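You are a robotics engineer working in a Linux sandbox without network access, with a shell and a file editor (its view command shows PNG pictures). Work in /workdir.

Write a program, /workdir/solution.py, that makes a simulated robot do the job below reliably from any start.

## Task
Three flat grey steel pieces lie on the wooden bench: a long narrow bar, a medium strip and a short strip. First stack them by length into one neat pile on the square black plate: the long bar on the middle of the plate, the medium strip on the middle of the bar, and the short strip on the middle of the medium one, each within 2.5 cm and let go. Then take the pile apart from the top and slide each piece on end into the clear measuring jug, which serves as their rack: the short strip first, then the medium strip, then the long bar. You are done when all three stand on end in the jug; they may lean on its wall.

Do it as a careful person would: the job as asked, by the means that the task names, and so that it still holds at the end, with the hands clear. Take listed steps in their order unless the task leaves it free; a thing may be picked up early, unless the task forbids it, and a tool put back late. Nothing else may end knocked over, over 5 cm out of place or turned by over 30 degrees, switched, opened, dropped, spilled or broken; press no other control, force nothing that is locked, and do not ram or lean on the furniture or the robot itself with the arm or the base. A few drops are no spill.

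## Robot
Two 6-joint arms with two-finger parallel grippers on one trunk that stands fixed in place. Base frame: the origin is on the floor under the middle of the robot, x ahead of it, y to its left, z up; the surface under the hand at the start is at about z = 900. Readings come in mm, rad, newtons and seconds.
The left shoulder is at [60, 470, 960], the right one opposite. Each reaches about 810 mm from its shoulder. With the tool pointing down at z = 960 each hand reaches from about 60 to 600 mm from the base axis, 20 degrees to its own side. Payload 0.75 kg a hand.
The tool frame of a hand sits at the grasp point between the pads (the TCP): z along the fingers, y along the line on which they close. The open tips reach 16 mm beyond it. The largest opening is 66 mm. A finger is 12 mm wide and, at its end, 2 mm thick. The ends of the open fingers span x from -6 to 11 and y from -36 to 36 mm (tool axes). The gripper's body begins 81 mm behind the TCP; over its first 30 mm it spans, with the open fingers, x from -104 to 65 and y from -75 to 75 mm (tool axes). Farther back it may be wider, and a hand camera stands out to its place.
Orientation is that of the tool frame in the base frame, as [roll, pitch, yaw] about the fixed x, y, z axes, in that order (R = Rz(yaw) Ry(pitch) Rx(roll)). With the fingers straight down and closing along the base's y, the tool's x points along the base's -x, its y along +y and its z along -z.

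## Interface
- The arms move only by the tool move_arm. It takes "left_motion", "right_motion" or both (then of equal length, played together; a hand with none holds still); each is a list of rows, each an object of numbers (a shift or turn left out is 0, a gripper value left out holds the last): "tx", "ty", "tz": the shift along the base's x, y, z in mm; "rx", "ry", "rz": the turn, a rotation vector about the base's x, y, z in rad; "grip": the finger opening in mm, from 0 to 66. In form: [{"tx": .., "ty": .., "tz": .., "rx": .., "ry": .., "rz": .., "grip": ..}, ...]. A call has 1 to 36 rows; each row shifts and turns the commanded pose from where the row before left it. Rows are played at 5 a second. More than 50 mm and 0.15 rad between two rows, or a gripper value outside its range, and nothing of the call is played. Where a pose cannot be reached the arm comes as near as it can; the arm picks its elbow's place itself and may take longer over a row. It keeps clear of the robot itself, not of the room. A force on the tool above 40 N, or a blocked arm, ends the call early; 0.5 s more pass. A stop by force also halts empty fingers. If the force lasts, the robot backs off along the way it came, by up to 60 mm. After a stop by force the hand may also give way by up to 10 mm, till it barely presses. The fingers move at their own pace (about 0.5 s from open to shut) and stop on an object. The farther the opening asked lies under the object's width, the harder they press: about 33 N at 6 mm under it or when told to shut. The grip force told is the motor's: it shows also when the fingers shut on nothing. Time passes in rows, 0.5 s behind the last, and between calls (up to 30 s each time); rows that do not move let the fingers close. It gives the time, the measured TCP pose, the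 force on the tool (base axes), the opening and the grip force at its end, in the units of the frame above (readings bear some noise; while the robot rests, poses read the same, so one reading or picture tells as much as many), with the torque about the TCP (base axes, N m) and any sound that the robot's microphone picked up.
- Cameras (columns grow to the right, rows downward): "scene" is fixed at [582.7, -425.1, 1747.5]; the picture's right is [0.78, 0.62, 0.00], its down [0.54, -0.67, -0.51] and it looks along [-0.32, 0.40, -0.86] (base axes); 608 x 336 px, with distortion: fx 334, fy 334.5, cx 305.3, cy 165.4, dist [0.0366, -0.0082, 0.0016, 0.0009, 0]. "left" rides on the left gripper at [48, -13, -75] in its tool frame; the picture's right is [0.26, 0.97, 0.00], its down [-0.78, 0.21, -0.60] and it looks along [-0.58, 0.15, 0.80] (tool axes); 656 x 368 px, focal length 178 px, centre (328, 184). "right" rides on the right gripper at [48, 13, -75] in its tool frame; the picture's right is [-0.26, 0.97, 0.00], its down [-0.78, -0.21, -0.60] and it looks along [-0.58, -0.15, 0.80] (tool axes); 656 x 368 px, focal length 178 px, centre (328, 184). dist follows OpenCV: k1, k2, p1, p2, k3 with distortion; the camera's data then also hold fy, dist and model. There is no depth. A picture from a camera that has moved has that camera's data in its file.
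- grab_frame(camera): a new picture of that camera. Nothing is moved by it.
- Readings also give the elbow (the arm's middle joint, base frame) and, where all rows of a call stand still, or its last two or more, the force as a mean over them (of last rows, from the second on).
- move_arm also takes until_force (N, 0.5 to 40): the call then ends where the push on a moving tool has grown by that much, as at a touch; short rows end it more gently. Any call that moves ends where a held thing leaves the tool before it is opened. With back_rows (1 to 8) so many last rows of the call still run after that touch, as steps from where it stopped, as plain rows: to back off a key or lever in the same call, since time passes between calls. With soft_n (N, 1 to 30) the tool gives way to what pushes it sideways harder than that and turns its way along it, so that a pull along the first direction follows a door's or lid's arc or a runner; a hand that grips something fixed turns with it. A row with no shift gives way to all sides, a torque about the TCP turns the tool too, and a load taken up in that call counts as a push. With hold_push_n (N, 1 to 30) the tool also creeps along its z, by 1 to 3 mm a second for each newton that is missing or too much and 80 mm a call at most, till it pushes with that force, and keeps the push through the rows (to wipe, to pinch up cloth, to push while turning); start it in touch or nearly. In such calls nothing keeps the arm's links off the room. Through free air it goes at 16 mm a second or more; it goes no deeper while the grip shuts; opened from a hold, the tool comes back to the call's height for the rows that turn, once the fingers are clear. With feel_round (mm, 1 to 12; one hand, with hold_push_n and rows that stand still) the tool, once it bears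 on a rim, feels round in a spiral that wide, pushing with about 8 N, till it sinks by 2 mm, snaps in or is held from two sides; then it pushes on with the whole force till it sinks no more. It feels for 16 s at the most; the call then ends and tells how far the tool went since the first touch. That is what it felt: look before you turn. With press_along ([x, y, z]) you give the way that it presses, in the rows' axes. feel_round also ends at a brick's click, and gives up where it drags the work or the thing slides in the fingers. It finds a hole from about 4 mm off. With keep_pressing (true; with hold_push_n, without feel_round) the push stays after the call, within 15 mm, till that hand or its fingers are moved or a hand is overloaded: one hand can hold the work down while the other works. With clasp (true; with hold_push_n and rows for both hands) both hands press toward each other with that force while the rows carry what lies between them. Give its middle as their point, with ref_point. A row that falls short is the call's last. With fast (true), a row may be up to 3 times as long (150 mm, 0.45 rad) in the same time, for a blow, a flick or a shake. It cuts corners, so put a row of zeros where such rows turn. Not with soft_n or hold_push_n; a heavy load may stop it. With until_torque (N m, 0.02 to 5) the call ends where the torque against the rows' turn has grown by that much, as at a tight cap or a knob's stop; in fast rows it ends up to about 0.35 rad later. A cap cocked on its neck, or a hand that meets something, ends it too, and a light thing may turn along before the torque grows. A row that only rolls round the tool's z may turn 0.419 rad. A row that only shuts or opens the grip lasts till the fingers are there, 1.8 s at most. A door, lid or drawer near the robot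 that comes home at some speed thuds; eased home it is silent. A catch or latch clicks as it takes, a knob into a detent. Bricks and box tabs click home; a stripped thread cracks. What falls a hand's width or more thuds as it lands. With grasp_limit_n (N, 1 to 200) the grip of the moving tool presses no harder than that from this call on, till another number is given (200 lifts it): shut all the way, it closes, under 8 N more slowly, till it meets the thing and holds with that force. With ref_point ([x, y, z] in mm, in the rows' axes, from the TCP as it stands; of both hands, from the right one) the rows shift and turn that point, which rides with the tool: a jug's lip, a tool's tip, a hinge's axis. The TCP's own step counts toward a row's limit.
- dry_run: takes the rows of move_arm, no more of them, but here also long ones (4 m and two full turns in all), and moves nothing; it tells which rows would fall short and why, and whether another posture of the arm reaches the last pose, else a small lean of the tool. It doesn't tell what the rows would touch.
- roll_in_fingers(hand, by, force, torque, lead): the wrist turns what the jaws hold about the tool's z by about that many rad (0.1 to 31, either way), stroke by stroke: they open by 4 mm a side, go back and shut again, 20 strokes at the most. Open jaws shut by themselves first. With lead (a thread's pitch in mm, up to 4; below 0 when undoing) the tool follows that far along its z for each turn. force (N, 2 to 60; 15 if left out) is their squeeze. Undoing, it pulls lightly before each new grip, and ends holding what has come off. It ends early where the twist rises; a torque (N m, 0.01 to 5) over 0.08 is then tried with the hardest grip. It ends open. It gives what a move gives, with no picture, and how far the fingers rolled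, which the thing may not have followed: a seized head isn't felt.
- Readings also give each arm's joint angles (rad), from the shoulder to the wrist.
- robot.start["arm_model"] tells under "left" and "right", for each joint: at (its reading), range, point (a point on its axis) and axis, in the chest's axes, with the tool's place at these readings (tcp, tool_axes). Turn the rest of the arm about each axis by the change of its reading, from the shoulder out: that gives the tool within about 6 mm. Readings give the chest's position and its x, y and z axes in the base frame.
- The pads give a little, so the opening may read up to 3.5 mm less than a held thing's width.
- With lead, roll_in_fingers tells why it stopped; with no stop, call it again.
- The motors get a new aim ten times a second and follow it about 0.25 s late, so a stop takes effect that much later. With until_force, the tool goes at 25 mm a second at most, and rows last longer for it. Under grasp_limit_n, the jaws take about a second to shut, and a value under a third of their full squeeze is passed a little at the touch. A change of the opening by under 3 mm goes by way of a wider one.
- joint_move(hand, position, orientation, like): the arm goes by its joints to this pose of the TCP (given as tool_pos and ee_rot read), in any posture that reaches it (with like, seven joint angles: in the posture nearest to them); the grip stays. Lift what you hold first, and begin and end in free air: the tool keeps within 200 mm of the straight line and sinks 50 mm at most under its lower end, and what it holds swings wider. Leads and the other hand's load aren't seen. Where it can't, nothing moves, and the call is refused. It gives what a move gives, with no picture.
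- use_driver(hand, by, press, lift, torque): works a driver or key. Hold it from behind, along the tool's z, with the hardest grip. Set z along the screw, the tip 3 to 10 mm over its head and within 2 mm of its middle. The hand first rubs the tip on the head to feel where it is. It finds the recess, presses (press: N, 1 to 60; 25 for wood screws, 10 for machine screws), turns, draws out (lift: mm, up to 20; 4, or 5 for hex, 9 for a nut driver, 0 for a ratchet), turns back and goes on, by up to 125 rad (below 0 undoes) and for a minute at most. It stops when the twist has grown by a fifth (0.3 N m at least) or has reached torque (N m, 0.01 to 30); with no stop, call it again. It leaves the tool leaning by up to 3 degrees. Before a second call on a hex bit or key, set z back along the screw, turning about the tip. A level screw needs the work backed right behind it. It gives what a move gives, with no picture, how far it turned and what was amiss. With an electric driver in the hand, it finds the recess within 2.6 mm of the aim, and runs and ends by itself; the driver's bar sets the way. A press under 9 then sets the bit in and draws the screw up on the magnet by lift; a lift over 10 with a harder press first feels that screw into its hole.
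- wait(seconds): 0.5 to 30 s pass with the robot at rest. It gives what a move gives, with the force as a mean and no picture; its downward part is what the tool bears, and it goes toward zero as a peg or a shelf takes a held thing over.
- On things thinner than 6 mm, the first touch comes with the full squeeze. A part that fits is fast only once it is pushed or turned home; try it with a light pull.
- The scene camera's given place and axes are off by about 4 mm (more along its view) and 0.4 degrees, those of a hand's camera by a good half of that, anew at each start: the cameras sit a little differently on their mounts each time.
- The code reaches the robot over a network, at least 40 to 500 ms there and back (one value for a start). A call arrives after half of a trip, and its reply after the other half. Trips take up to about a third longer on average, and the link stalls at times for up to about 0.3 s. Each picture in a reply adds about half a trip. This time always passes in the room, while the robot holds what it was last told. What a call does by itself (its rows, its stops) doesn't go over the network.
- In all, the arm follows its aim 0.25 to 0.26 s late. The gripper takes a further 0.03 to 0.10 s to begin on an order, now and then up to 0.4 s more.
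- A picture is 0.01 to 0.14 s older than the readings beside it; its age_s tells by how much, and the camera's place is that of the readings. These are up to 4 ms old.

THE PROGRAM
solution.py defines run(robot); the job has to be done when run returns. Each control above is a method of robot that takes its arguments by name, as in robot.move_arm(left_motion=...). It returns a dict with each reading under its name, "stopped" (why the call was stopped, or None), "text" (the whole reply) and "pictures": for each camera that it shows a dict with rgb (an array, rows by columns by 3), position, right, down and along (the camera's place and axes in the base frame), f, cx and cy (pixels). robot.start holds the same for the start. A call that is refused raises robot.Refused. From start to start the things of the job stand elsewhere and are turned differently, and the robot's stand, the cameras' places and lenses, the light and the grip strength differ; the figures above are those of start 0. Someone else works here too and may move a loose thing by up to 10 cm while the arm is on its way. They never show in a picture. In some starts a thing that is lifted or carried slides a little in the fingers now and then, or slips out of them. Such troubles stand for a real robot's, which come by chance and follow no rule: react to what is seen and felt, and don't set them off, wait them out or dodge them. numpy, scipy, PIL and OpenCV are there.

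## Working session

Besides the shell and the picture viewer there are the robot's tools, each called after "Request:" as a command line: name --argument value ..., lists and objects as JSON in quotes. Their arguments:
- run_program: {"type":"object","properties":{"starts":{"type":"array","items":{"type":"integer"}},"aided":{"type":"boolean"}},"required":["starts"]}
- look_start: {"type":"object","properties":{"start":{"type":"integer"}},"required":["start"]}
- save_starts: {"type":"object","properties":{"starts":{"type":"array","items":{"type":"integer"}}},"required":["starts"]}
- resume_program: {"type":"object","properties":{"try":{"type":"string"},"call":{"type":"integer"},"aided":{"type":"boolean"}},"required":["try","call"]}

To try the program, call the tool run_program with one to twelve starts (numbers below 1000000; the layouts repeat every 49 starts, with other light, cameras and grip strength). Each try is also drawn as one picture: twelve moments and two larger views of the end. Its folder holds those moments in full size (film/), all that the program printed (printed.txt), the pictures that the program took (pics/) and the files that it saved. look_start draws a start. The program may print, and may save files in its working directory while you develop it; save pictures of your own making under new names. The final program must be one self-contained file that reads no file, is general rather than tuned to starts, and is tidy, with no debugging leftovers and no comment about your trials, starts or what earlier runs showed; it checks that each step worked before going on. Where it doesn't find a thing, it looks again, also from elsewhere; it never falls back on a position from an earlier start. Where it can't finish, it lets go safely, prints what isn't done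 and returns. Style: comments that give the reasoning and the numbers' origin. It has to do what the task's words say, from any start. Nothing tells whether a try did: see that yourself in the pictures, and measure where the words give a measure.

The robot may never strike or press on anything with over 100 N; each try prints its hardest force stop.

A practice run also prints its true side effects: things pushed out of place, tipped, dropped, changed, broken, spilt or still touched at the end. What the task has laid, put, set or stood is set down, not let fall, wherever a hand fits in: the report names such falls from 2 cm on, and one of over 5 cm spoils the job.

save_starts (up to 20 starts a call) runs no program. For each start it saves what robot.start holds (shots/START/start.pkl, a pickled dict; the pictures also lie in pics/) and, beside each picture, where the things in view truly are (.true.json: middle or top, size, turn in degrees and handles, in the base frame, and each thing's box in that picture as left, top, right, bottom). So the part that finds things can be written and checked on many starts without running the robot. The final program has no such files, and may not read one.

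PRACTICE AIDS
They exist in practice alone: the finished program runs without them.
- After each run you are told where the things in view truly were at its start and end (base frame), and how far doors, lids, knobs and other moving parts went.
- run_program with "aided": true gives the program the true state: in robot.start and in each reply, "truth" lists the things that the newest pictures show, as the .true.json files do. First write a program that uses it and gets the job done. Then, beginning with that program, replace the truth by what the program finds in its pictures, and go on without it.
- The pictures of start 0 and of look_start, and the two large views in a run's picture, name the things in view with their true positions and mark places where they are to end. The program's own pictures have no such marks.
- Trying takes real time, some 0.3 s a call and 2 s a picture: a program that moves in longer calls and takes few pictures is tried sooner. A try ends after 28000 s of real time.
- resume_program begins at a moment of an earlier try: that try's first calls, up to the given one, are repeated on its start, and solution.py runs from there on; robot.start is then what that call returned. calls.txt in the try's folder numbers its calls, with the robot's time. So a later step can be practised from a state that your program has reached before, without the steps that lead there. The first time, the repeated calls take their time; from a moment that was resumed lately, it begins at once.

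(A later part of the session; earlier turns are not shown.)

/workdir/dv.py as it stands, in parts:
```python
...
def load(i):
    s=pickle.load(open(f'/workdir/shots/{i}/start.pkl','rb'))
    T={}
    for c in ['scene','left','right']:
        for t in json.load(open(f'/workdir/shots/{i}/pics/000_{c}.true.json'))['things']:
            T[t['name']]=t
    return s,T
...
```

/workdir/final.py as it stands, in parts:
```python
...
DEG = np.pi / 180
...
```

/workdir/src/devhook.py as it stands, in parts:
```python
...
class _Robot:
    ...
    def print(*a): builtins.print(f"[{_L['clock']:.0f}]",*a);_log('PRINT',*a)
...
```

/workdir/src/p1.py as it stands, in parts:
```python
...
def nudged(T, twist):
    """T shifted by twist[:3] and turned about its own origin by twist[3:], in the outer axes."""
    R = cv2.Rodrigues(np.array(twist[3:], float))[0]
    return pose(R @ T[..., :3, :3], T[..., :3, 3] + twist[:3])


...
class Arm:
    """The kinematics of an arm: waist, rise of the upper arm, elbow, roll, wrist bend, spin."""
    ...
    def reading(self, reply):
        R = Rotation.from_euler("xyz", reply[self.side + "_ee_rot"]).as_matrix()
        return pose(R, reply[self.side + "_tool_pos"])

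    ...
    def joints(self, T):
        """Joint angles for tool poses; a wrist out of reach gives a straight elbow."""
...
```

```bash
cd /workdir; export OMP_NUM_THREADS=1; python -c "import matplotlib; print(matplotlib.__version__)"; cat > fr.py <<'E'
exec(open('src/p1.py').read())
import pickle,sys
np.set_printoptions(precision=1,suppress=True,linewidth=220)
def series(run,h):
    L=pickle.load(open(run+'/log.pkl','rb'));s=L['start'];arm=Arm(h,s);C=arm.reading(s);out=[];q0=arm.joints(C)
    for i,(k,kw,r) in enumerate(L['calls']):
        if h+'_motion' not in kw: continue
        qs=[arm.joints(C)]
        for row in kw[h+'_motion']:
            C=nudged(C,np.array([row.get(x,0) for x in('tx','ty','tz','rx','ry','rz')],float));qs.append(arm.joints(C))
        T=arm.reading(r)
        if r['stopped']: break
        out.append(dict(i=i+1,qs=np.array(qs),q=arm.joints(T),raw=np.array(r[h+'_joint angles']),T=T,C=C,w=r[h+'_gripper_width'],ff=r[h+'_finger_force'],F=r[h+'_contact_force'],tq=r[h+'_wrist_torque'],clock=r['clock']))
    return arm,out
if __name__=='__main__':
    arm,o=series(sys.argv[1],sys.argv[2]);a,b=int(sys.argv[3]),int(sys.argv[4]);last=o[0]['q']
    for e in o:
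        if a<=e['i']<=b: print('%3d'%e['i'],'%2d'%(len(e['qs'])-1),'dcmd',' '.join('%6.1f'%v for v in (e['qs'][-1]-e['qs'][0])*1e3),'| dq',' '.join('%6.1f'%v for v in (e['q']-last)*1e3),'| e',' '.join('%5.1f'%v for v in (e['qs'][-1]-e['q'])*1e3),'L' if e['ff']>5 and e['w']>10 else '')
        last=e['q']
E
python fr.py runs/010_start13 left 138 216;  python fr.py runs/010_start13 left 291 324
```

```text
138  2 dcmd -103.7   24.7  105.7   31.6 -125.8  -83.5 | dq  -91.2   -2.5   86.7   21.1 -123.3  -66.5 | e -56.6 -50.1 -242.7  79.7 171.0 -64.8 
139 12 dcmd -1046.5 -235.1  560.6  761.3 -858.5 -1393.6 | dq -1071.6 -332.2  465.4  981.6 -901.4 -1640.4 | e -31.6  47.0 -147.6 -140.6 213.9 181.9 
140  3 dcmd -114.1 -114.3   -2.3  136.5  -28.6 -228.5 | dq -123.3 -138.6   -4.8  212.8   -8.1 -304.5 | e -22.4  71.3 -145.0 -216.8 193.3 258.0 
141  1 dcmd    4.3    2.2  -17.3   -8.5    7.0    4.6 | dq   -1.9   -1.9  -15.7  -10.2    7.1    3.9 | e -16.1  75.5 -146.6 -215.1 193.3 258.7 
143  1 dcmd    4.1    7.8   -1.3   -3.6    3.0    6.0 | dq    0.5    0.1   -4.0  -13.4    8.6   10.5 | e -12.5  83.2 -143.9 -205.3 187.7 254.2 
144  1 dcmd    3.5    8.7    3.2    3.2   -7.0    1.5 | dq    4.0    1.3    1.8   10.9   -3.6   -4.9 | e -13.0  90.6 -142.5 -213.0 184.3 260.6 
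145  1 dcmd    0.0    0.0    0.0    0.0    0.0    0.0 | dq    0.5    0.0   -0.8   -1.0    0.1    1.5 | e -13.5  90.6 -141.7 -212.0 184.2 259.0 
146  1 dcmd   30.6  -41.1   -2.8   20.7  -52.7  -15.7 | dq   31.2  -27.1   -7.2   50.5  -42.5  -38.0 | e -14.1  76.6 -137.3 -241.9 173.9 281.3 
147  1 dcmd    9.5  -35.2   -4.3    6.6  -19.0   -7.8 | dq   12.1  -36.7   -4.9   24.5  -23.0  -24.0 | e -16.7  78.1 -136.7 -259.8 177.9 297.6 
148  1 dcmd   13.2  -32.3  -12.3   12.4  -17.3   -7.6 | dq    9.1  -36.9  -16.3   28.3   -8.1  -22.5 | e -12.7  82.8 -132.7 -275.7 168.8 312.5 
149  1 dcmd   10.0  -10.1   -4.2   -0.7  -13.2    2.2 | dq    7.7  -10.3   -8.6   -4.2   -8.7    3.3 | e -10.5  83.0 -128.3 -272.2 164.3 311.3 
150  1 dcmd    6.2   -7.4    1.4   10.1  -11.3   -5.5 | dq    7.3   -6.7   -2.9    6.9  -10.4   -1.8 | e -11.5  82.3 -123.9 -269.0 163.5 307.7 
151  1 dcmd    1.4   -6.4    2.8   13.0   -4.5  -12.2 | dq    1.0   -3.2    0.2   19.6   -3.2  -17.1 | e -11.2  79.1 -121.4 -275.7 162.2 312.6 
152  1 dcmd    0.5   -4.0    1.9   -0.1    1.5   -1.6 | dq    1.6   -4.2   -2.4   13.2   -3.0   -7.6 | e -12.3  79.2 -117.1 -289.0 166.7 318.6 
153  1 dcmd    0.0   12.4  -14.1  -24.4   16.9   31.7 | dq    2.5    0.7   -8.9  -43.4    3.8   42.9 | e -14.8  91.0 -122.2 -270.0 179.8 307.4 
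154  1 dcmd    0.0    0.0    0.0    0.0    0.0    0.0 | dq   -0.7   -0.2   -2.5   -9.8    3.4    9.0 | e -14.1  91.2 -119.7 -260.2 176.5 298.3 L
155  5 dcmd  -60.1  102.9   18.2  -51.2   97.0   37.1 | dq  -54.8   84.3   35.3  -93.4   77.0   68.5 | e -19.4 109.8 -136.8 -218.0 196.5 266.9 L
156  1 dcmd  -13.6   38.4   -4.5  -13.8   19.8   15.8 | dq  -11.6   44.2    1.8  -29.0   19.3   32.4 | e -21.4 104.0 -143.1 -202.7 196.9 250.3 L
157  3 dcmd  -24.2  101.1   40.7   51.4   -0.4    6.3 | dq  -23.5  111.7   51.7   59.6    3.9  -10.1 | e -22.1  93.4 -154.1 -210.8 192.6 266.7 L
158 26 dcmd -385.7 -770.6 -1133.5 -168.6  318.4  267.1 | dq -399.7 -665.7 -1036.5 -312.0  290.1  384.1 | e  -8.1 -11.5 -251.0 -67.4 221.0 149.8 L
159  4 dcmd   48.5 -190.9 -273.3  -60.8  101.1   67.0 | dq   48.6 -153.9 -199.8  -72.4   61.6   63.6 | e  -8.2 -48.5 -324.5 -55.8 260.5 153.2 L
161  1 dcmd   13.9  -50.9  -55.1   -8.1   -1.9   12.8 | dq   13.9  -48.3  -48.7   -6.9   -3.5    8.9 | e  -8.1 -51.1 -331.0 -57.0 262.1 157.1 L
162  1 dcmd   15.8  -50.0  -53.3   -8.6   -8.5   18.6 | dq   14.9  -50.8  -50.3   -5.9   -1.4   13.6 | e  -7.2 -50.3 -333.9 -59.7 255.0 162.2 L
163  1 dcmd    6.2  -12.9  -13.9   -5.5  -13.0    9.5 | dq    7.4  -12.0  -10.1   -2.8  -16.8   14.4 | e  -8.4 -51.1 -337.8 -62.4 258.8 157.3 L
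164  1 dcmd    2.7  -17.0  -24.1   -2.9    4.7    1.1 | dq    3.1   -9.8  -12.8   -6.9   -3.4    0.6 | e  -8.7 -58.3 -349.0 -58.4 266.9 157.7 L
165  1 dcmd    0.6   -4.6    0.2    5.1   -0.9   -2.5 | dq    1.8   -2.0   -2.2   -1.5   -3.6    0.8 | e  -9.9 -60.9 -346.6 -51.8 269.6 154.5 L
166  1 dcmd   -1.2   -1.7    5.3    7.3    0.9   -4.2 | dq   -0.5   -7.6  -10.4    9.8    5.7    0.4 | e -10.7 -55.0 -330.9 -54.3 264.8 149.9 L
167  1 dcmd    0.0  -13.3  -47.5   -6.8   28.1   20.6 | dq    0.3   -0.2  -11.7   -6.1   15.0   13.7 | e -10.9 -68.2 -366.7 -55.0 277.8 156.7 L
168  1 dcmd    0.0    0.0    0.0    0.0    0.0    0.0 | dq   -0.2   -2.2  -13.1    0.2    5.5    1.0 | e -10.8 -66.0 -353.5 -55.1 272.3 155.7 
169  5 dcmd  -38.0  130.2  149.4   20.5    5.8  -43.6 | dq  -36.0   75.3   96.5   15.6   20.9  -30.6 | e -12.7 -11.1 -300.7 -50.3 257.1 142.7 
170  1 dcmd   -6.6   35.9    2.1    0.5   15.3   -0.9 | dq   -5.7   48.4   24.3    3.1    6.0   -7.5 | e -13.7 -23.6 -322.9 -53.0 266.5 149.3 
171  1 dcmd    0.0    0.0    0.0    0.0    0.0    0.0 | dq   -0.6    2.3    6.7    1.6   -1.7   -3.6 | e -13.0 -25.9 -329.6 -54.5 268.1 152.9 
173  2 dcmd   -8.1   -3.4  -83.1 -143.2  185.5   60.4 | dq  -13.4   24.0  -21.5 -172.6  148.9   85.0 | e  -7.8 -53.2 -391.2 -25.1 304.7 128.3 
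175  1 dcmd    5.5    0.5  -12.0  -13.6   -4.6   13.5 | dq    0.9    8.4    0.9  -14.0   -4.6    9.8 | e  -3.2 -61.2 -404.1 -24.7 304.7 132.1 
176  1 dcmd    0.0    0.0    0.0    0.0    0.0    0.0 | dq    0.8    3.6   -3.7   -1.6   -2.5    2.9 | e  -4.0 -64.8 -400.4 -23.1 307.2 129.2 
177  1 dcmd   17.6  -38.3  -30.1   -3.5  -10.8   14.7 | dq   17.9    1.7  -21.3   -5.9  -10.3   13.4 | e  -4.3 -104.8 -409.2 -20.8 306.6 130.5 
178  1 dcmd   -9.5   -5.2   25.2    6.7    3.5   -4.6 | dq   -4.2  -15.2   -2.9    3.9    3.1    2.5 | e  -9.6 -94.8 -381.1 -18.0 307.0 123.4 
179  1 dcmd    2.7  -14.3   10.7    0.0   -8.6   -4.4 | dq   -0.7  -17.4   -1.0   -0.6    1.0   -1.8 | e  -6.2 -91.6 -369.4 -17.3 297.5 120.8 
180  1 dcmd   13.3  -30.1  -15.2   -2.4  -19.7    3.3 | dq   11.5  -35.7  -14.3    1.5  -11.0    3.8 | e  -4.4 -86.0 -370.3 -21.2 288.8 120.3 
181  1 dcmd    8.8  -22.9  -28.1   -5.0  -12.7    4.8 | dq    9.0  -22.4  -28.2   -3.2  -12.6    5.5 | e  -4.6 -86.6 -370.3 -23.0 288.7 119.6 
182  1 dcmd    1.5    6.5   20.7   -0.2  -13.4   -4.6 | dq    0.8    1.9    4.3    1.1  -13.3   -3.2 | e  -4.0 -82.0 -353.9 -24.3 288.5 118.2 
183  1 dcmd    0.1    3.0   11.4    0.5    3.1   -0.7 | dq    3.5   -1.1    2.1   -3.5   -1.2    1.5 | e  -7.4 -77.9 -344.5 -20.3 292.8 116.0 
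184  1 dcmd   -1.8   -2.9    1.8    3.1    3.6    0.3 | dq   -0.4   -5.6    1.4    2.5    3.4    1.3 | e  -8.8 -75.3 -344.1 -19.6 293.0 115.0 
185  1 dcmd    1.5   -8.7   -7.4   -0.3   -3.8   -0.5 | dq    0.1   -2.0   -1.3    2.1    1.8    0.5 | e  -7.4 -82.0 -350.2 -22.1 287.4 114.0 
186  1 dcmd    1.4   -5.4   -1.5   -2.2   -8.4   -3.0 | dq    0.1   -0.3    1.3    1.2   -7.2   -1.1 | e  -6.1 -87.1 -353.0 -25.5 286.3 112.1 
187  1 dcmd    0.0  -15.6  -51.1   -2.7   31.8   16.0 | dq    0.2   -6.3  -12.8   -3.2    7.0    6.7 | e  -6.3 -96.4 -391.3 -25.0 311.0 121.4 
188  5 dcmd  -27.0   68.3   31.5    7.6   44.6   -7.0 | dq  -19.1   24.4   19.0    1.1   43.1   -2.1 | e -14.2 -52.5 -378.8 -18.5 312.5 116.5 
189  1 dcmd   -8.4   31.3  -14.1    1.0   14.7    1.1 | dq  -13.3   45.3   11.5    2.1   14.8  -10.7 | e  -9.4 -66.5 -404.5 -19.6 312.5 128.3 
190  1 dcmd    0.0    0.0    0.0    0.0    0.0    0.0 | dq   -0.2    1.4    2.1    0.2   -0.6   -0.6 | e  -9.2 -67.9 -406.6 -19.9 313.1 128.8 
191  1 dcmd   12.3   23.9   87.9   -3.6  -70.6  -22.3 | dq   10.0    1.6   39.3   -3.6  -49.9   -3.9 | e  -6.8 -45.6 -358.0 -19.9 292.4 110.4 
192  1 dcmd   12.7  -36.2  -25.0    2.3  -12.7   -1.6 | dq   11.5   -0.2  -10.9    6.1  -11.0   -3.2 | e  -5.6 -81.6 -372.1 -23.7 290.6 112.1 
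193  1 dcmd    0.0  -90.6 -242.0   -7.6  135.5   68.0 | dq    1.0   -0.2  -69.3  -11.1   52.1   22.1 | e  -6.6 -172.0 -544.8 -20.1 374.0 158.0 
194  1 dcmd    0.0    0.0    0.0    0.0    0.0    0.0 | dq    0.2   -0.2   -0.8   -0.2    0.4    0.4 | e  -6.8 -171.8 -544.0 -19.9 373.6 157.6 
196  2 dcmd  -10.6  190.6  278.3   28.7  -83.0  -18.8 | dq   -6.8   64.2   88.6   20.4    9.3   15.2 | e -10.6 -45.4 -354.3 -11.7 281.2 123.5 
197 22 dcmd 1526.3 1142.6  826.9 -700.9  301.7 1206.7 | dq 1558.3 1192.8  764.0 -791.6  409.5 1407.1 | e -42.5 -95.7 -291.3  79.1 173.4 -76.8 
198  3 dcmd   73.4  -71.8  -32.5  134.1   73.7  -21.6 | dq   74.0  -78.5  -40.5  136.7   61.1  -44.0 | e -43.2 -88.9 -283.4  76.5 186.0 -54.4 
200  2 dcmd -124.9   59.0   99.9   23.5  -68.4  -87.9 | dq -115.9   26.4   60.8   26.1  -55.0  -88.6 | e -52.1 -56.4 -244.3  74.0 172.6 -53.8 
201 23 dcmd -1510.7 -1030.5 -678.0  595.0 -401.2 -1174.0 | dq -1550.4 -1031.1 -615.9  699.9 -488.6 -1346.6 | e -12.4 -55.8 -306.4 -30.9 259.9 118.8 
202  3 dcmd   17.8 -183.9 -244.9  -69.8   90.3   27.0 | dq   11.2 -154.6 -183.7  -80.7   56.3   26.9 | e  -5.8 -85.1 -367.6 -20.1 293.9 118.9 
204  1 dcmd    5.7   15.0   30.3   -0.4  -15.6   -2.2 | dq    5.3   -1.5   -1.9    0.1   -2.9   -0.4 | e  -5.4 -68.6 -335.4 -20.6 281.3 117.0 
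205  1 dcmd    0.0    0.0    0.0    0.0    0.0    0.0 | dq    1.0    0.4    1.3   -3.2   -1.7    1.7 | e  -6.4 -69.0 -336.7 -17.4 283.0 115.3 
206  1 dcmd   16.4  -30.9  -16.4   -2.9  -18.6   12.1 | dq   16.4  -22.7    0.6   -0.3  -27.2   11.9 | e  -6.5 -77.3 -353.7 -19.9 291.6 115.5 
207  1 dcmd   11.8  -53.1  -59.0   -3.8    1.0    9.5 | dq   10.4  -41.5  -28.4    1.5   -8.2    5.6 | e  -5.1 -88.9 -384.3 -25.2 300.8 119.4 
208  1 dcmd    5.9  -28.9  -45.6   -5.8    5.5    6.4 | dq    6.5  -17.7  -24.3   -3.2   -4.7    2.9 | e  -5.7 -100.0 -405.6 -27.9 311.0 122.9 
209  1 dcmd    1.2   -3.9    0.4   -2.1   -3.9   -0.7 | dq    0.1   -5.9   -6.3    0.6   -2.1    0.9 | e  -4.6 -98.1 -398.8 -30.5 309.2 121.3 
210  1 dcmd    1.3    6.3   19.2   -1.8   -9.2   -5.1 | dq    2.2   -4.1   -8.7   -8.0    2.3   -0.0 | e  -5.6 -87.7 -370.9 -24.4 297.7 116.2 
211  1 dcmd    0.0  -18.5  -55.5   -2.5   33.3   16.3 | dq    1.8   -1.3   -8.1   -4.6    5.9    8.8 | e  -7.4 -104.9 -418.3 -22.3 325.1 123.7 
212  5 dcmd  -26.9   68.4   31.9    8.2   44.2   -7.2 | dq  -22.2   29.9   23.1    3.1   48.6   -1.9 | e -12.1 -66.5 -409.4 -17.2 320.6 118.4 
213  1 dcmd   -5.0   25.3  -19.0   -1.3    9.7    0.1 | dq   -3.0   45.8   11.6   -3.5   -0.9   -7.4 | e -14.2 -86.9 -440.1 -15.0 331.2 125.9 
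214  1 dcmd    0.0    0.0    0.0    0.0    0.0    0.0 | dq   -1.8   -0.9   -2.3    1.7    3.5   -5.7 | e -12.4 -86.0 -437.8 -16.7 327.7 131.6 
215  1 dcmd   -1.1   51.3  139.2    8.4  -77.7  -28.0 | dq   -1.0    7.6   55.9   10.4  -44.1   -9.0 | e -12.5 -42.2 -354.5 -18.7 294.1 112.6 
216  1 dcmd   12.2  -31.1  -16.2   -0.2  -16.2   -0.3 | dq    8.2    1.6   -6.3    0.0  -11.6   -0.4 | e  -8.5 -75.0 -364.5 -18.9 289.5 112.7 
291  1 dcmd    3.1   -4.0    7.3   -0.1   -9.2   -0.3 | dq    1.7   -9.5   -4.5   -0.0    2.0   -4.4 | e -25.6 -245.5 -657.8  71.3 410.3  -6.3 L
292  1 dcmd    1.5   72.8  182.2   -1.4 -102.5   -3.0 | dq    1.4   -6.7   15.5    0.2  -22.2    2.7 | e -25.5 -166.0 -491.2  69.7 330.0 -12.0 L
293  1 dcmd    0.1   29.0   90.7   -0.8  -42.9   -1.5 | dq   -0.4    0.5   45.9    3.5  -24.4   -1.2 | e -24.9 -137.5 -446.4  65.5 311.4 -12.4 L
294  1 dcmd    0.9  -10.5   21.0   -4.2   -8.3    1.2 | dq    0.8   -9.8   10.9   -2.4   -8.7    1.3 | e -24.9 -138.2 -436.3  63.8 311.8 -12.4 L
295  1 dcmd    0.1  -15.7   11.2   -1.8   -1.4    1.1 | dq   -0.1  -27.0    1.8   -3.3    3.2    6.9 | e -24.7 -126.9 -426.9  65.2 307.2 -18.3 L
296  1 dcmd    0.2   -8.1   26.2    1.3  -14.9   -5.7 | dq    0.7  -13.9    8.1    0.2   -9.9   -5.5 | e -25.3 -121.2 -408.8  66.4 302.1 -18.6 L
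297  1 dcmd   -0.5  -11.7   18.7    1.1   -7.4    0.1 | dq    0.4  -21.1    1.4    2.1   -0.6    1.7 | e -26.2 -111.7 -391.5  65.4 295.3 -20.2 L
298  1 dcmd   -0.9   -9.9   22.2   -1.0  -11.5   -2.5 | dq   -0.1  -19.4    5.8    0.2   -4.2   -0.0 | e -27.0 -102.2 -375.0  64.1 288.0 -22.6 L
299  1 dcmd   -0.7  -13.6   16.1   -1.3   -9.8   -2.4 | dq   -1.5  -26.3    0.1    1.8   -0.4   -3.5 | e -26.2 -89.6 -359.1  61.1 278.6 -21.5 L
300  1 dcmd    0.8  -13.5   16.9   -2.9  -13.3    0.5 | dq    0.0  -21.6    1.7   -3.0   -4.4    0.8 | e -25.4 -81.4 -343.9  61.1 269.6 -21.9 L
301  1 dcmd    0.8  -16.9   11.0   -0.1   -9.9    0.6 | dq    0.1  -20.7    1.9    0.1   -8.6    0.1 | e -24.7 -77.6 -334.9  61.0 268.4 -21.3 L
302  1 dcmd    0.8  -21.4    2.0   -0.3   -0.9    1.1 | dq    0.4  -28.5   -0.8    0.0    0.3    0.4 | e -24.3 -70.5 -332.1  60.7 267.2 -20.7 L
303  1 dcmd    0.5  -27.3   -7.3   -0.3   -0.3    0.7 | dq    0.8  -33.4   -9.2   -2.2    0.9    1.4 | e -24.6 -64.4 -330.2  62.5 266.0 -21.4 L
304  1 dcmd   -0.3  -28.1   -8.8    1.7   -0.1   -0.1 | dq   -1.9  -36.2  -22.4    6.3    5.2   -1.5 | e -23.0 -56.3 -316.6  57.9 260.8 -20.0 L
305  1 dcmd    1.2    0.5    8.8   -3.9   -4.3   -0.8 | dq   -0.2   -2.9   -1.2    0.1    0.3   -0.2 | e -21.6 -52.9 -306.6  53.9 256.2 -20.7 L
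306  1 dcmd    1.4    0.5    8.8   -4.0   -4.4   -0.6 | dq    0.8    0.0    0.4   -8.9   -2.3    1.2 | e -21.0 -52.4 -298.2  58.9 254.1 -22.4 L
307  1 dcmd    0.6    0.1    8.2    4.6   -2.0    0.6 | dq   -0.4   -2.2    2.2    1.2   -0.4   -0.7 | e -19.9 -50.0 -292.1  62.3 252.4 -21.2 L
308  1 dcmd    1.1   -3.2    2.6    3.5   -0.6    1.1 | dq    0.5   -4.7    4.8    2.0    0.4   -0.0 | e -19.4 -48.5 -294.4  63.7 251.5 -20.1 L
309  1 dcmd    0.6  -10.9  -10.2    1.6    1.6    0.8 | dq    0.1   -8.0   -2.6    1.5    1.6    1.6 | e -18.9 -51.4 -302.0  63.8 251.5 -20.9 L
310  1 dcmd    0.6  -12.0  -12.1    0.1    1.4   -1.2 | dq    1.5   -6.2   -4.3    0.9    0.1    0.3 | e -19.8 -57.1 -309.8  63.1 252.8 -22.4 L
311  1 dcmd   -1.0   -5.4   -0.7   -0.7   -4.2   -2.1 | dq   -0.7   -1.5   -2.5    4.2   -1.0   -7.5 | e -20.1 -61.0 -308.0  58.2 249.6 -16.9 L
312  1 dcmd   -0.3   -3.0    3.0   -4.7   -4.1    4.4 | dq    0.3   -5.2   -7.3   -1.7   -0.9    5.5 | e -20.7 -58.8 -297.7  55.2 246.5 -18.0 L
313  1 dcmd    0.0  -13.7  -47.5   -0.0   33.8    2.1 | dq    0.1   -8.7  -16.7   -1.6   11.0    5.3 | e -20.7 -63.8 -328.5  56.8 269.2 -21.2 L
314  1 dcmd    0.0    0.0    0.0    0.0    0.0    0.0 | dq   -0.5   -0.1   -1.2   -2.5    3.1    2.1 | e -20.2 -63.8 -327.3  59.3 266.1 -23.3 
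316  4 dcmd   -0.0 -133.8 -353.4    1.7  219.1   13.7 | dq   -0.2  -16.6 -134.1    0.2  108.5   -1.0 | e -20.0 -181.0 -546.6  60.8 376.8  -8.5 
317  1 dcmd    0.2  -51.0 -125.5    1.1   83.3    6.5 | dq    0.6  -10.7  -47.2   -2.4   45.5    1.9 | e -20.4 -221.2 -624.9  64.2 414.5  -3.9 
318  5 dcmd   -0.4   50.0    0.0    3.4   49.9    3.9 | dq    0.6  -96.6 -307.2    0.8  212.6    0.7 | e -21.4 -74.6 -317.7  66.8 251.8  -0.7 
319  1 dcmd    0.0    0.0    0.0    0.0    0.0    0.0 | dq   -0.0   -2.2   -4.8    0.0    2.6   -0.0 | e -21.4 -72.4 -312.9  66.8 249.3  -0.7 
321  2 dcmd  -63.8  -32.4    0.0   41.5  -61.0 -117.0 | dq  -63.9   20.6  179.1   43.3 -162.5 -127.8 | e -21.3 -125.5 -492.1  65.0 350.8  10.0 
322  4 dcmd -241.2   34.9  274.6  209.1 -301.2 -464.4 | dq -239.4   38.6  215.2  256.5 -289.1 -519.7 | e -23.1 -129.2 -432.7  17.6 338.7  65.3 
323  4 dcmd -112.2 -102.1   13.8   81.6  -52.4 -237.3 | dq -128.1 -129.3  -15.4   90.0  -30.0 -270.4 | e  -7.2 -102.1 -403.5   9.3 316.3  98.5 
324  1 dcmd   11.7  -22.5  -60.6   13.2   17.3   20.0 | dq    6.6   -8.5  -24.8   22.2    3.7   -2.3 | e  -2.0 -116.0 -439.3   0.3 329.9 120.8 Traceback (most recent call last):
  File "<string>", line 1, in <module>
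    import matplotlib; print(matplotlib.__version__)
    ^^^^^^^^^^^^^^^^^
ModuleNotFoundError: No module named 'matplotlib'
```

```bash
cd /workdir; export OMP_NUM_THREADS=1; cat > fr2.py <<'E'
exec(open('fr.py').read().split("if __name__")[0])
arm,o=series('runs/010_start13','left');L=pickle.load(open('runs/010_start13/log.pkl','rb'))
for e in o[:95]:
    r=L['calls'][e['i']-1][2];print(e['i'],len(e['qs'])-1,(e['C']-e['T'])[:3,3],Rotation.from_matrix(e['C'][:3,:3]@e['T'][:3,:3].T).as_rotvec()/DEG,e['F'],r['text'].split('\n')[0][:110])
print(L['calls'][191][2]['text'])
E
python fr2.py
```

```text
1 2 [ 1.4 -2.7 -2.9] [0.4 0.2 0. ] [-12.6, 21.3, -16.1] clock: 1.1
2 3 [-2.1  3.2  9.7] [0.5 0.2 0. ] [-11.5, 21.0, -18.2] clock: 2.1
3 1 [-5.2  8.7 22.3] [0.5 0.1 0. ] [4.5, -8.7, 6.6] clock: 3.1
4 1 [-7.6 13.1 38.2] [-0.2 -0.5 -0. ] [13.5, -25.1, 17.8] clock: 4.0
5 1 [-9.5 14.8 50.8] [-0.9 -0.7 -0.1] [-1.5, 2.0, -11.1] clock: 4.9
6 1 [-9.7 14.4 56.3] [-0.7 -0.5 -0.1] [8.3, -12.6, 6.2] clock: 5.8
7 1 [-9.5 13.5 61.4] [-0.6 -0.4 -0.1] [2.0, -1.9, -4.4] clock: 6.6
8 1 [-9.4 12.4 66.3] [-0.5 -0.2 -0.1] [6.1, -10.5, 1.2] clock: 7.5
9 1 [-8.2 10.5 67.6] [ 0.3  0.2 -0.1] [14.3, -24.4, 18.5] clock: 8.4
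10 1 [-6.8  8.3 69.8] [ 0.9  0.5 -0.2] [14.7, -24.5, 19.6] clock: 9.3
13 2 [-5.3  9.3 68.7] [1.1 0.3 0.1] [14.9, -23.9, 20.5] clock: 12.8
14 16 [-7.8  1.5 57.9] [3.2 0.1 0.8] [10.1, 2.6, 13.2] clock: 16.6
15 3 [-6.5 -0.6 57.1] [3.2 0.5 0.8] [9.3, 4.0, 11.0] clock: 17.9
31 2 [ 0.3  1.4 57. ] [3.3 0.6 0.7] [-9.0, -2.5, -11.2] clock: 48.7
32 10 [-1.9 -0.6 57.9] [ 3.  -0.6 -0. ] [-18.6, 7.7, -15.3] clock: 51.4
33 3 [-3.   0.7 58.5] [ 3.2 -0.8 -0.2] [-21.5, 12.0, -16.6] clock: 53.0
35 2 [-8.2  4.2 71.9] [ 1.9 -2.7 -0.2] [23.2, -13.2, 13.7] clock: 55.4
36 11 [-3.7 -0.7 61.1] [ 1.6 -1.6  1.5] [-9.3, 20.7, -9.8] clock: 58.3
37 3 [-3.4 -1.5 62.3] [ 1.8 -1.7  1.5] [-9.4, 26.4, -9.7] clock: 59.6
39 2 [-3.1  4.6 81.5] [-0.  -2.6  1.8] [11.3, -26.3, 7.3] clock: 61.6
40 7 [-1.9  1.7 59.6] [ 2.5 -1.4  1.5] [-15.4, 15.8, -13.9] clock: 63.6
41 3 [-0.5  3.  59. ] [ 2.7 -1.3  0.4] [-19.6, 16.0, -16.4] clock: 65.0
43 2 [-6.6  4.9 70.4] [ 1.7 -2.7  0.5] [16.7, -15.6, 12.3] clock: 66.7
44 5 [-7.3  8.  72.8] [ 0.6 -2.1  1.1] [2.7, -6.3, -2.4] clock: 68.5
45 3 [-5.4  8.2 71. ] [ 1.  -1.7  1.3] [7.1, -20.0, 14.9] clock: 69.8
47 2 [-3.3  9.9 68.7] [ 1.3 -1.5  1.1] [7.5, -22.4, 17.0] clock: 71.4
48 13 [-8.7  3.  65.6] [ 2.6 -2.3  1.5] [16.2, -3.2, 8.8] clock: 74.7
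49 3 [-8.9  2.  67.3] [ 2.4 -2.7  1.5] [18.5, -2.1, 11.5] clock: 76.0
51 2 [-8.9  1.  65. ] [ 2.7 -2.1  1.9] [14.8, -0.5, 9.2] clock: 77.6
52 5 [-5.5  3.8 56.5] [2.2 0.3 1.9] [7.2, -6.7, 7.6] clock: 79.3
53 3 [-4.2  4.5 53.7] [1.7 1.3 1.9] [5.2, -9.2, 8.1] clock: 80.6
55 2 [-2.4  3.7 60.9] [1.  0.7 1.9] [-0.7, -1.6, -7.8] clock: 82.7
56 5 [-2.3  2.5 56.1] [2.5 1.2 1.3] [-7.1, -2.1, -12.1] clock: 84.4
57 3 [-1.8  3.9 55.8] [3.  1.  0.9] [-6.5, -5.0, -13.2] clock: 85.7
92 1 [-2.4  2.  53.4] [3.  1.1 0.8] [-1.8, -1.2, -0.2] clock: 127.4
138 2 [-4.2 -1.1 56.9] [3.4 0.3 1.1] [9.1, 5.5, 11.3] clock: 192.2
139 12 [-2.4 -2.3 51.9] [2.5 1.1 1.5] [-0.6, 0.2, 5.4] clock: 195.4
140 3 [ 0.4 -2.9 58. ] [1.8 0.7 2.1] [-7.8, 11.6, -1.0] clock: 196.6
141 1 [ 1.1 -0.8 60.4] [1.6 0.7 2.3] [-7.3, 8.2, -2.3] clock: 197.5
143 1 [ 1.6  0.2 63.3] [1.2 0.2 2.1] [-3.1, 3.8, -4.6] clock: 199.7
144 1 [ 0.7  0.  65.4] [0.9 0.1 1.9] [2.8, -5.9, -3.2] clock: 200.7
145 1 [ 0.5  0.  65.2] [0.9 0.1 1.9] [2.2, -5.3, -4.1] clock: 201.6
146 1 [ 1.2 -1.6 57.7] [1.3 0.9 1.9] [-9.3, 6.2, 1.6] clock: 202.6
147 1 [ 1.5 -2.4 57.6] [1.6 1.  2. ] [-10.5, 7.9, 1.7] clock: 203.5
148 1 [ 2.2 -2.1 58.1] [1.3 1.  2. ] [-10.7, 8.0, 1.2] clock: 204.4
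149 1 [ 2.8 -1.4 57.5] [1.4 0.9 1.8] [-11.8, 8.0, 1.0] clock: 205.3
150 1 [ 2.8 -0.9 56.5] [1.6 0.8 1.9] [-9.2, 5.7, 3.3] clock: 206.3
151 1 [ 2.5 -0.1 54. ] [1.8 1.  2.1] [-15.4, 6.7, 9.4] clock: 207.2
152 1 [ 0.5  1.2 51.6] [1.9 1.6 2.4] [-12.5, 5.3, 6.8] clock: 208.2
153 1 [ 0.7  1.1 59.3] [1.9 0.8 2.3] [-4.4, 5.0, -1.7] clock: 209.0
154 1 [ 0.9  1.2 59.2] [1.8 0.6 2.2] [-1.6, -0.5, 0.7] clock: 210.7
155 5 [-1.9  0.2 71.1] [ 0.9 -0.2  1.8] [12.9, -10.4, -8.2] clock: 212.3
156 1 [-2.9 -0.2 71.2] [ 0.6 -0.3  1.7] [11.9, -8.9, -9.1] clock: 213.2
157 3 [-3.3  1.8 69.6] [ 0.8 -0.3  1.8] [12.5, -11.1, -5.2] clock: 215.4
158 26 [ 1.1  0.9 69.5] [ 0.8 -0.4  2.2] [-8.6, 24.1, -7.8] clock: 221.2
159 4 [ 1.1 -0.2 70.6] [ 1.  -0.3  2.3] [-11.4, 25.6, -7.5] clock: 222.7
161 1 [ 0.9 -0.4 70.7] [ 1.  -0.3  2. ] [-12.4, 26.8, -7.1] clock: 228.3
162 1 [ 1.1 -1.4 72.3] [ 0.7 -0.5  1.5] [-13.8, 27.4, -5.1] clock: 229.2
163 1 [ 0.5 -1.6 72.8] [ 0.5 -0.4  1.8] [-14.7, 27.7, -4.9] clock: 230.1
164 1 [ 1.  -1.2 72.2] [ 0.7 -0.6  1.9] [-14.8, 28.0, -5.3] clock: 231.0
165 1 [ 1.1 -0.5 69.9] [ 1.1 -0.7  2.1] [-8.5, 16.6, -2.5] clock: 232.0
166 1 [-0.4  0.3 67.7] [ 1.2 -0.4  2.2] [-11.0, 23.6, -3.6] clock: 233.2
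167 1 [-0.5 -0.5 71.4] [ 0.8 -0.5  2.2] [-14.3, 29.8, -7.5] clock: 234.0
168 1 [-1.3  0.5 68. ] [ 1.  -0.2  2.1] [-7.9, 19.4, -3.7] clock: 234.9
169 5 [-3.7  3.4 85.4] [-0.1 -0.7  2.2] [12.8, -27.1, 0.4] clock: 236.6
170 1 [-4.5  3.6 84.8] [-0.1 -0.5  2.2] [12.7, -28.2, 1.5] clock: 237.5
171 1 [-3.9  3.  85.7] [-0.2 -0.5  2.2] [12.5, -27.9, 1.0] clock: 238.3
173 2 [-2.6  2.6 88.5] [-0.5 -0.5  1.6] [0.0, 0.8, -9.7] clock: 241.4
175 1 [ 0.4  2.6 88.4] [-0.6 -0.7  1.4] [1.8, -5.1, -5.3] clock: 243.2
176 1 [-0.1  3.4 84.8] [-0.1 -0.5  1.6] [-0.1, -2.4, -5.5] clock: 244.4
177 1 [ 1.3  0.9 63.4] [ 1.6 -0.   1.4] [-10.8, 23.2, -5.3] clock: 245.3
178 1 [-2.1  1.9 59.6] [2.4 0.3 1.6] [-4.5, 13.8, -1.3] clock: 246.2
179 1 [ 0.3  1.6 58.1] [2.4 0.2 1.6] [-5.3, 8.4, 1.0] clock: 247.1
180 1 [ 1.7 -0.1 62. ] [ 1.6 -0.1  1.5] [-11.2, 25.1, -4.4] clock: 248.0
181 1 [ 1.2  0.5 61.2] [ 1.6 -0.   1.5] [-4.7, 9.2, 1.5] clock: 248.9
182 1 [ 1.   2.2 58.1] [2.1 0.3 1.6] [1.1, -3.0, 5.4] clock: 249.8
183 1 [-0.9  2.9 57.3] [2.6 0.3 1.6] [2.2, -7.9, 7.3] clock: 250.6
184 1 [-1.5  2.3 58.9] [2.5 0.2 1.6] [-1.8, 4.8, 1.9] clock: 251.5
185 1 [-0.4  0.8 57.1] [2.2 0.3 1.6] [-8.1, 15.9, 2.2] clock: 252.4
186 1 [ 0.3  0.2 54.7] [2.1 0.4 1.8] [-11.9, 22.7, 1.6] clock: 253.3
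187 1 [-0.   1.1 60.8] [2.  0.3 1.9] [-13.1, 27.7, -3.8] clock: 254.2
188 5 [-6.   2.8 84. ] [ 0.3 -0.3  1.7] [13.1, -29.2, 1.3] clock: 255.8
189 1 [-3.6  3.6 84.3] [-0.  -0.5  1.4] [10.9, -24.3, 2.0] clock: 256.9
190 1 [-3.4  3.4 84.2] [-0.  -0.5  1.4] [11.8, -27.7, 2.2] clock: 258.2
191 1 [-0.6  3.1 83. ] [ 0.  -0.6  1.9] [11.4, -29.2, 2.8] clock: 259.1
192 1 [ 1.2  0.  65.7] [ 1.  -0.1  2. ] [-10.3, 20.8, -3.5] clock: 260.0
193 1 [-0.4  1.3 63.3] [1.8 0.2 1.5] [-10.5, 21.9, -6.5] clock: 260.9
194 1 [-0.5  1.3 63.2] [1.8 0.2 1.5] [-7.6, 15.1, -3.6] clock: 261.8
196 2 [-3.6  5.1 82.6] [ 0.1 -1.   1.2] [12.2, -28.3, 5.2] clock: 264.1
197 22 [-0.8  5.5 57.3] [3.3 0.8 1.6] [-6.1, -4.8, -13.3] clock: 269.2
198 3 [-1.6  4.2 56.5] [3.2 1.3 1.4] [-6.4, -4.1, -13.1] clock: 270.5
200 2 [-5.7 -0.3 55.1] [3.2 0.4 0.9] [8.4, 5.7, 12.1] clock: 274.0
201 23 [-2.6 -1.1 61.5] [1.7 0.2 1.7] [-7.2, 22.3, -6.9] clock: 279.3
202 3 [-0.1  1.4 61.7] [1.8 0.2 1.7] [-11.9, 26.6, -6.9] clock: 280.6
204 1 [-0.8  3.3 61. ] [2.  0.2 1.5] [1.0, -5.0, 5.2] clock: 282.8
clock: 260.0
left_tool_pos: [389.1, -65.5, 974.4]
left_ee_rot: [-3.117, 0.632, 2.82]
left_contact_force: [-10.3, 20.8, -3.5]
left_wrist_torque: [0.3, 0.25, 0.14]
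left_gripper_width: 65.2
left_finger_force: 0.0
left_joint angles: [1.154, 0.707, 0.0, 0.911, -0.489, 1.101, 0.953]
left_elbow: [157.0, 249.9, 1146.7]
right_tool_pos: [298.4, -559.7, 1185.7]
right_ee_rot: [3.138, 0.351, -3.116]
right_contact_force: [0.9, -0.9, 0.2]
right_wrist_torque: [0.0, -0.02, -0.02]
right_gripper_width: 65.6
right_finger_force: 0.1
right_joint angles: [-0.497, -0.468, 0.0, 1.63, 0.176, 1.674, -0.48]
right_elbow: [-10.3, -431.3, 1256.1]
left joints allow a turn about the tool's z of: [4.014, -2.094]
chest position: [0.0, 0.0, 959.9]
chest axes: [[1.0, 0.0, 0.0], [0.0, 1.0, 0.0], [0.0, 0.0, 1.0]]
```

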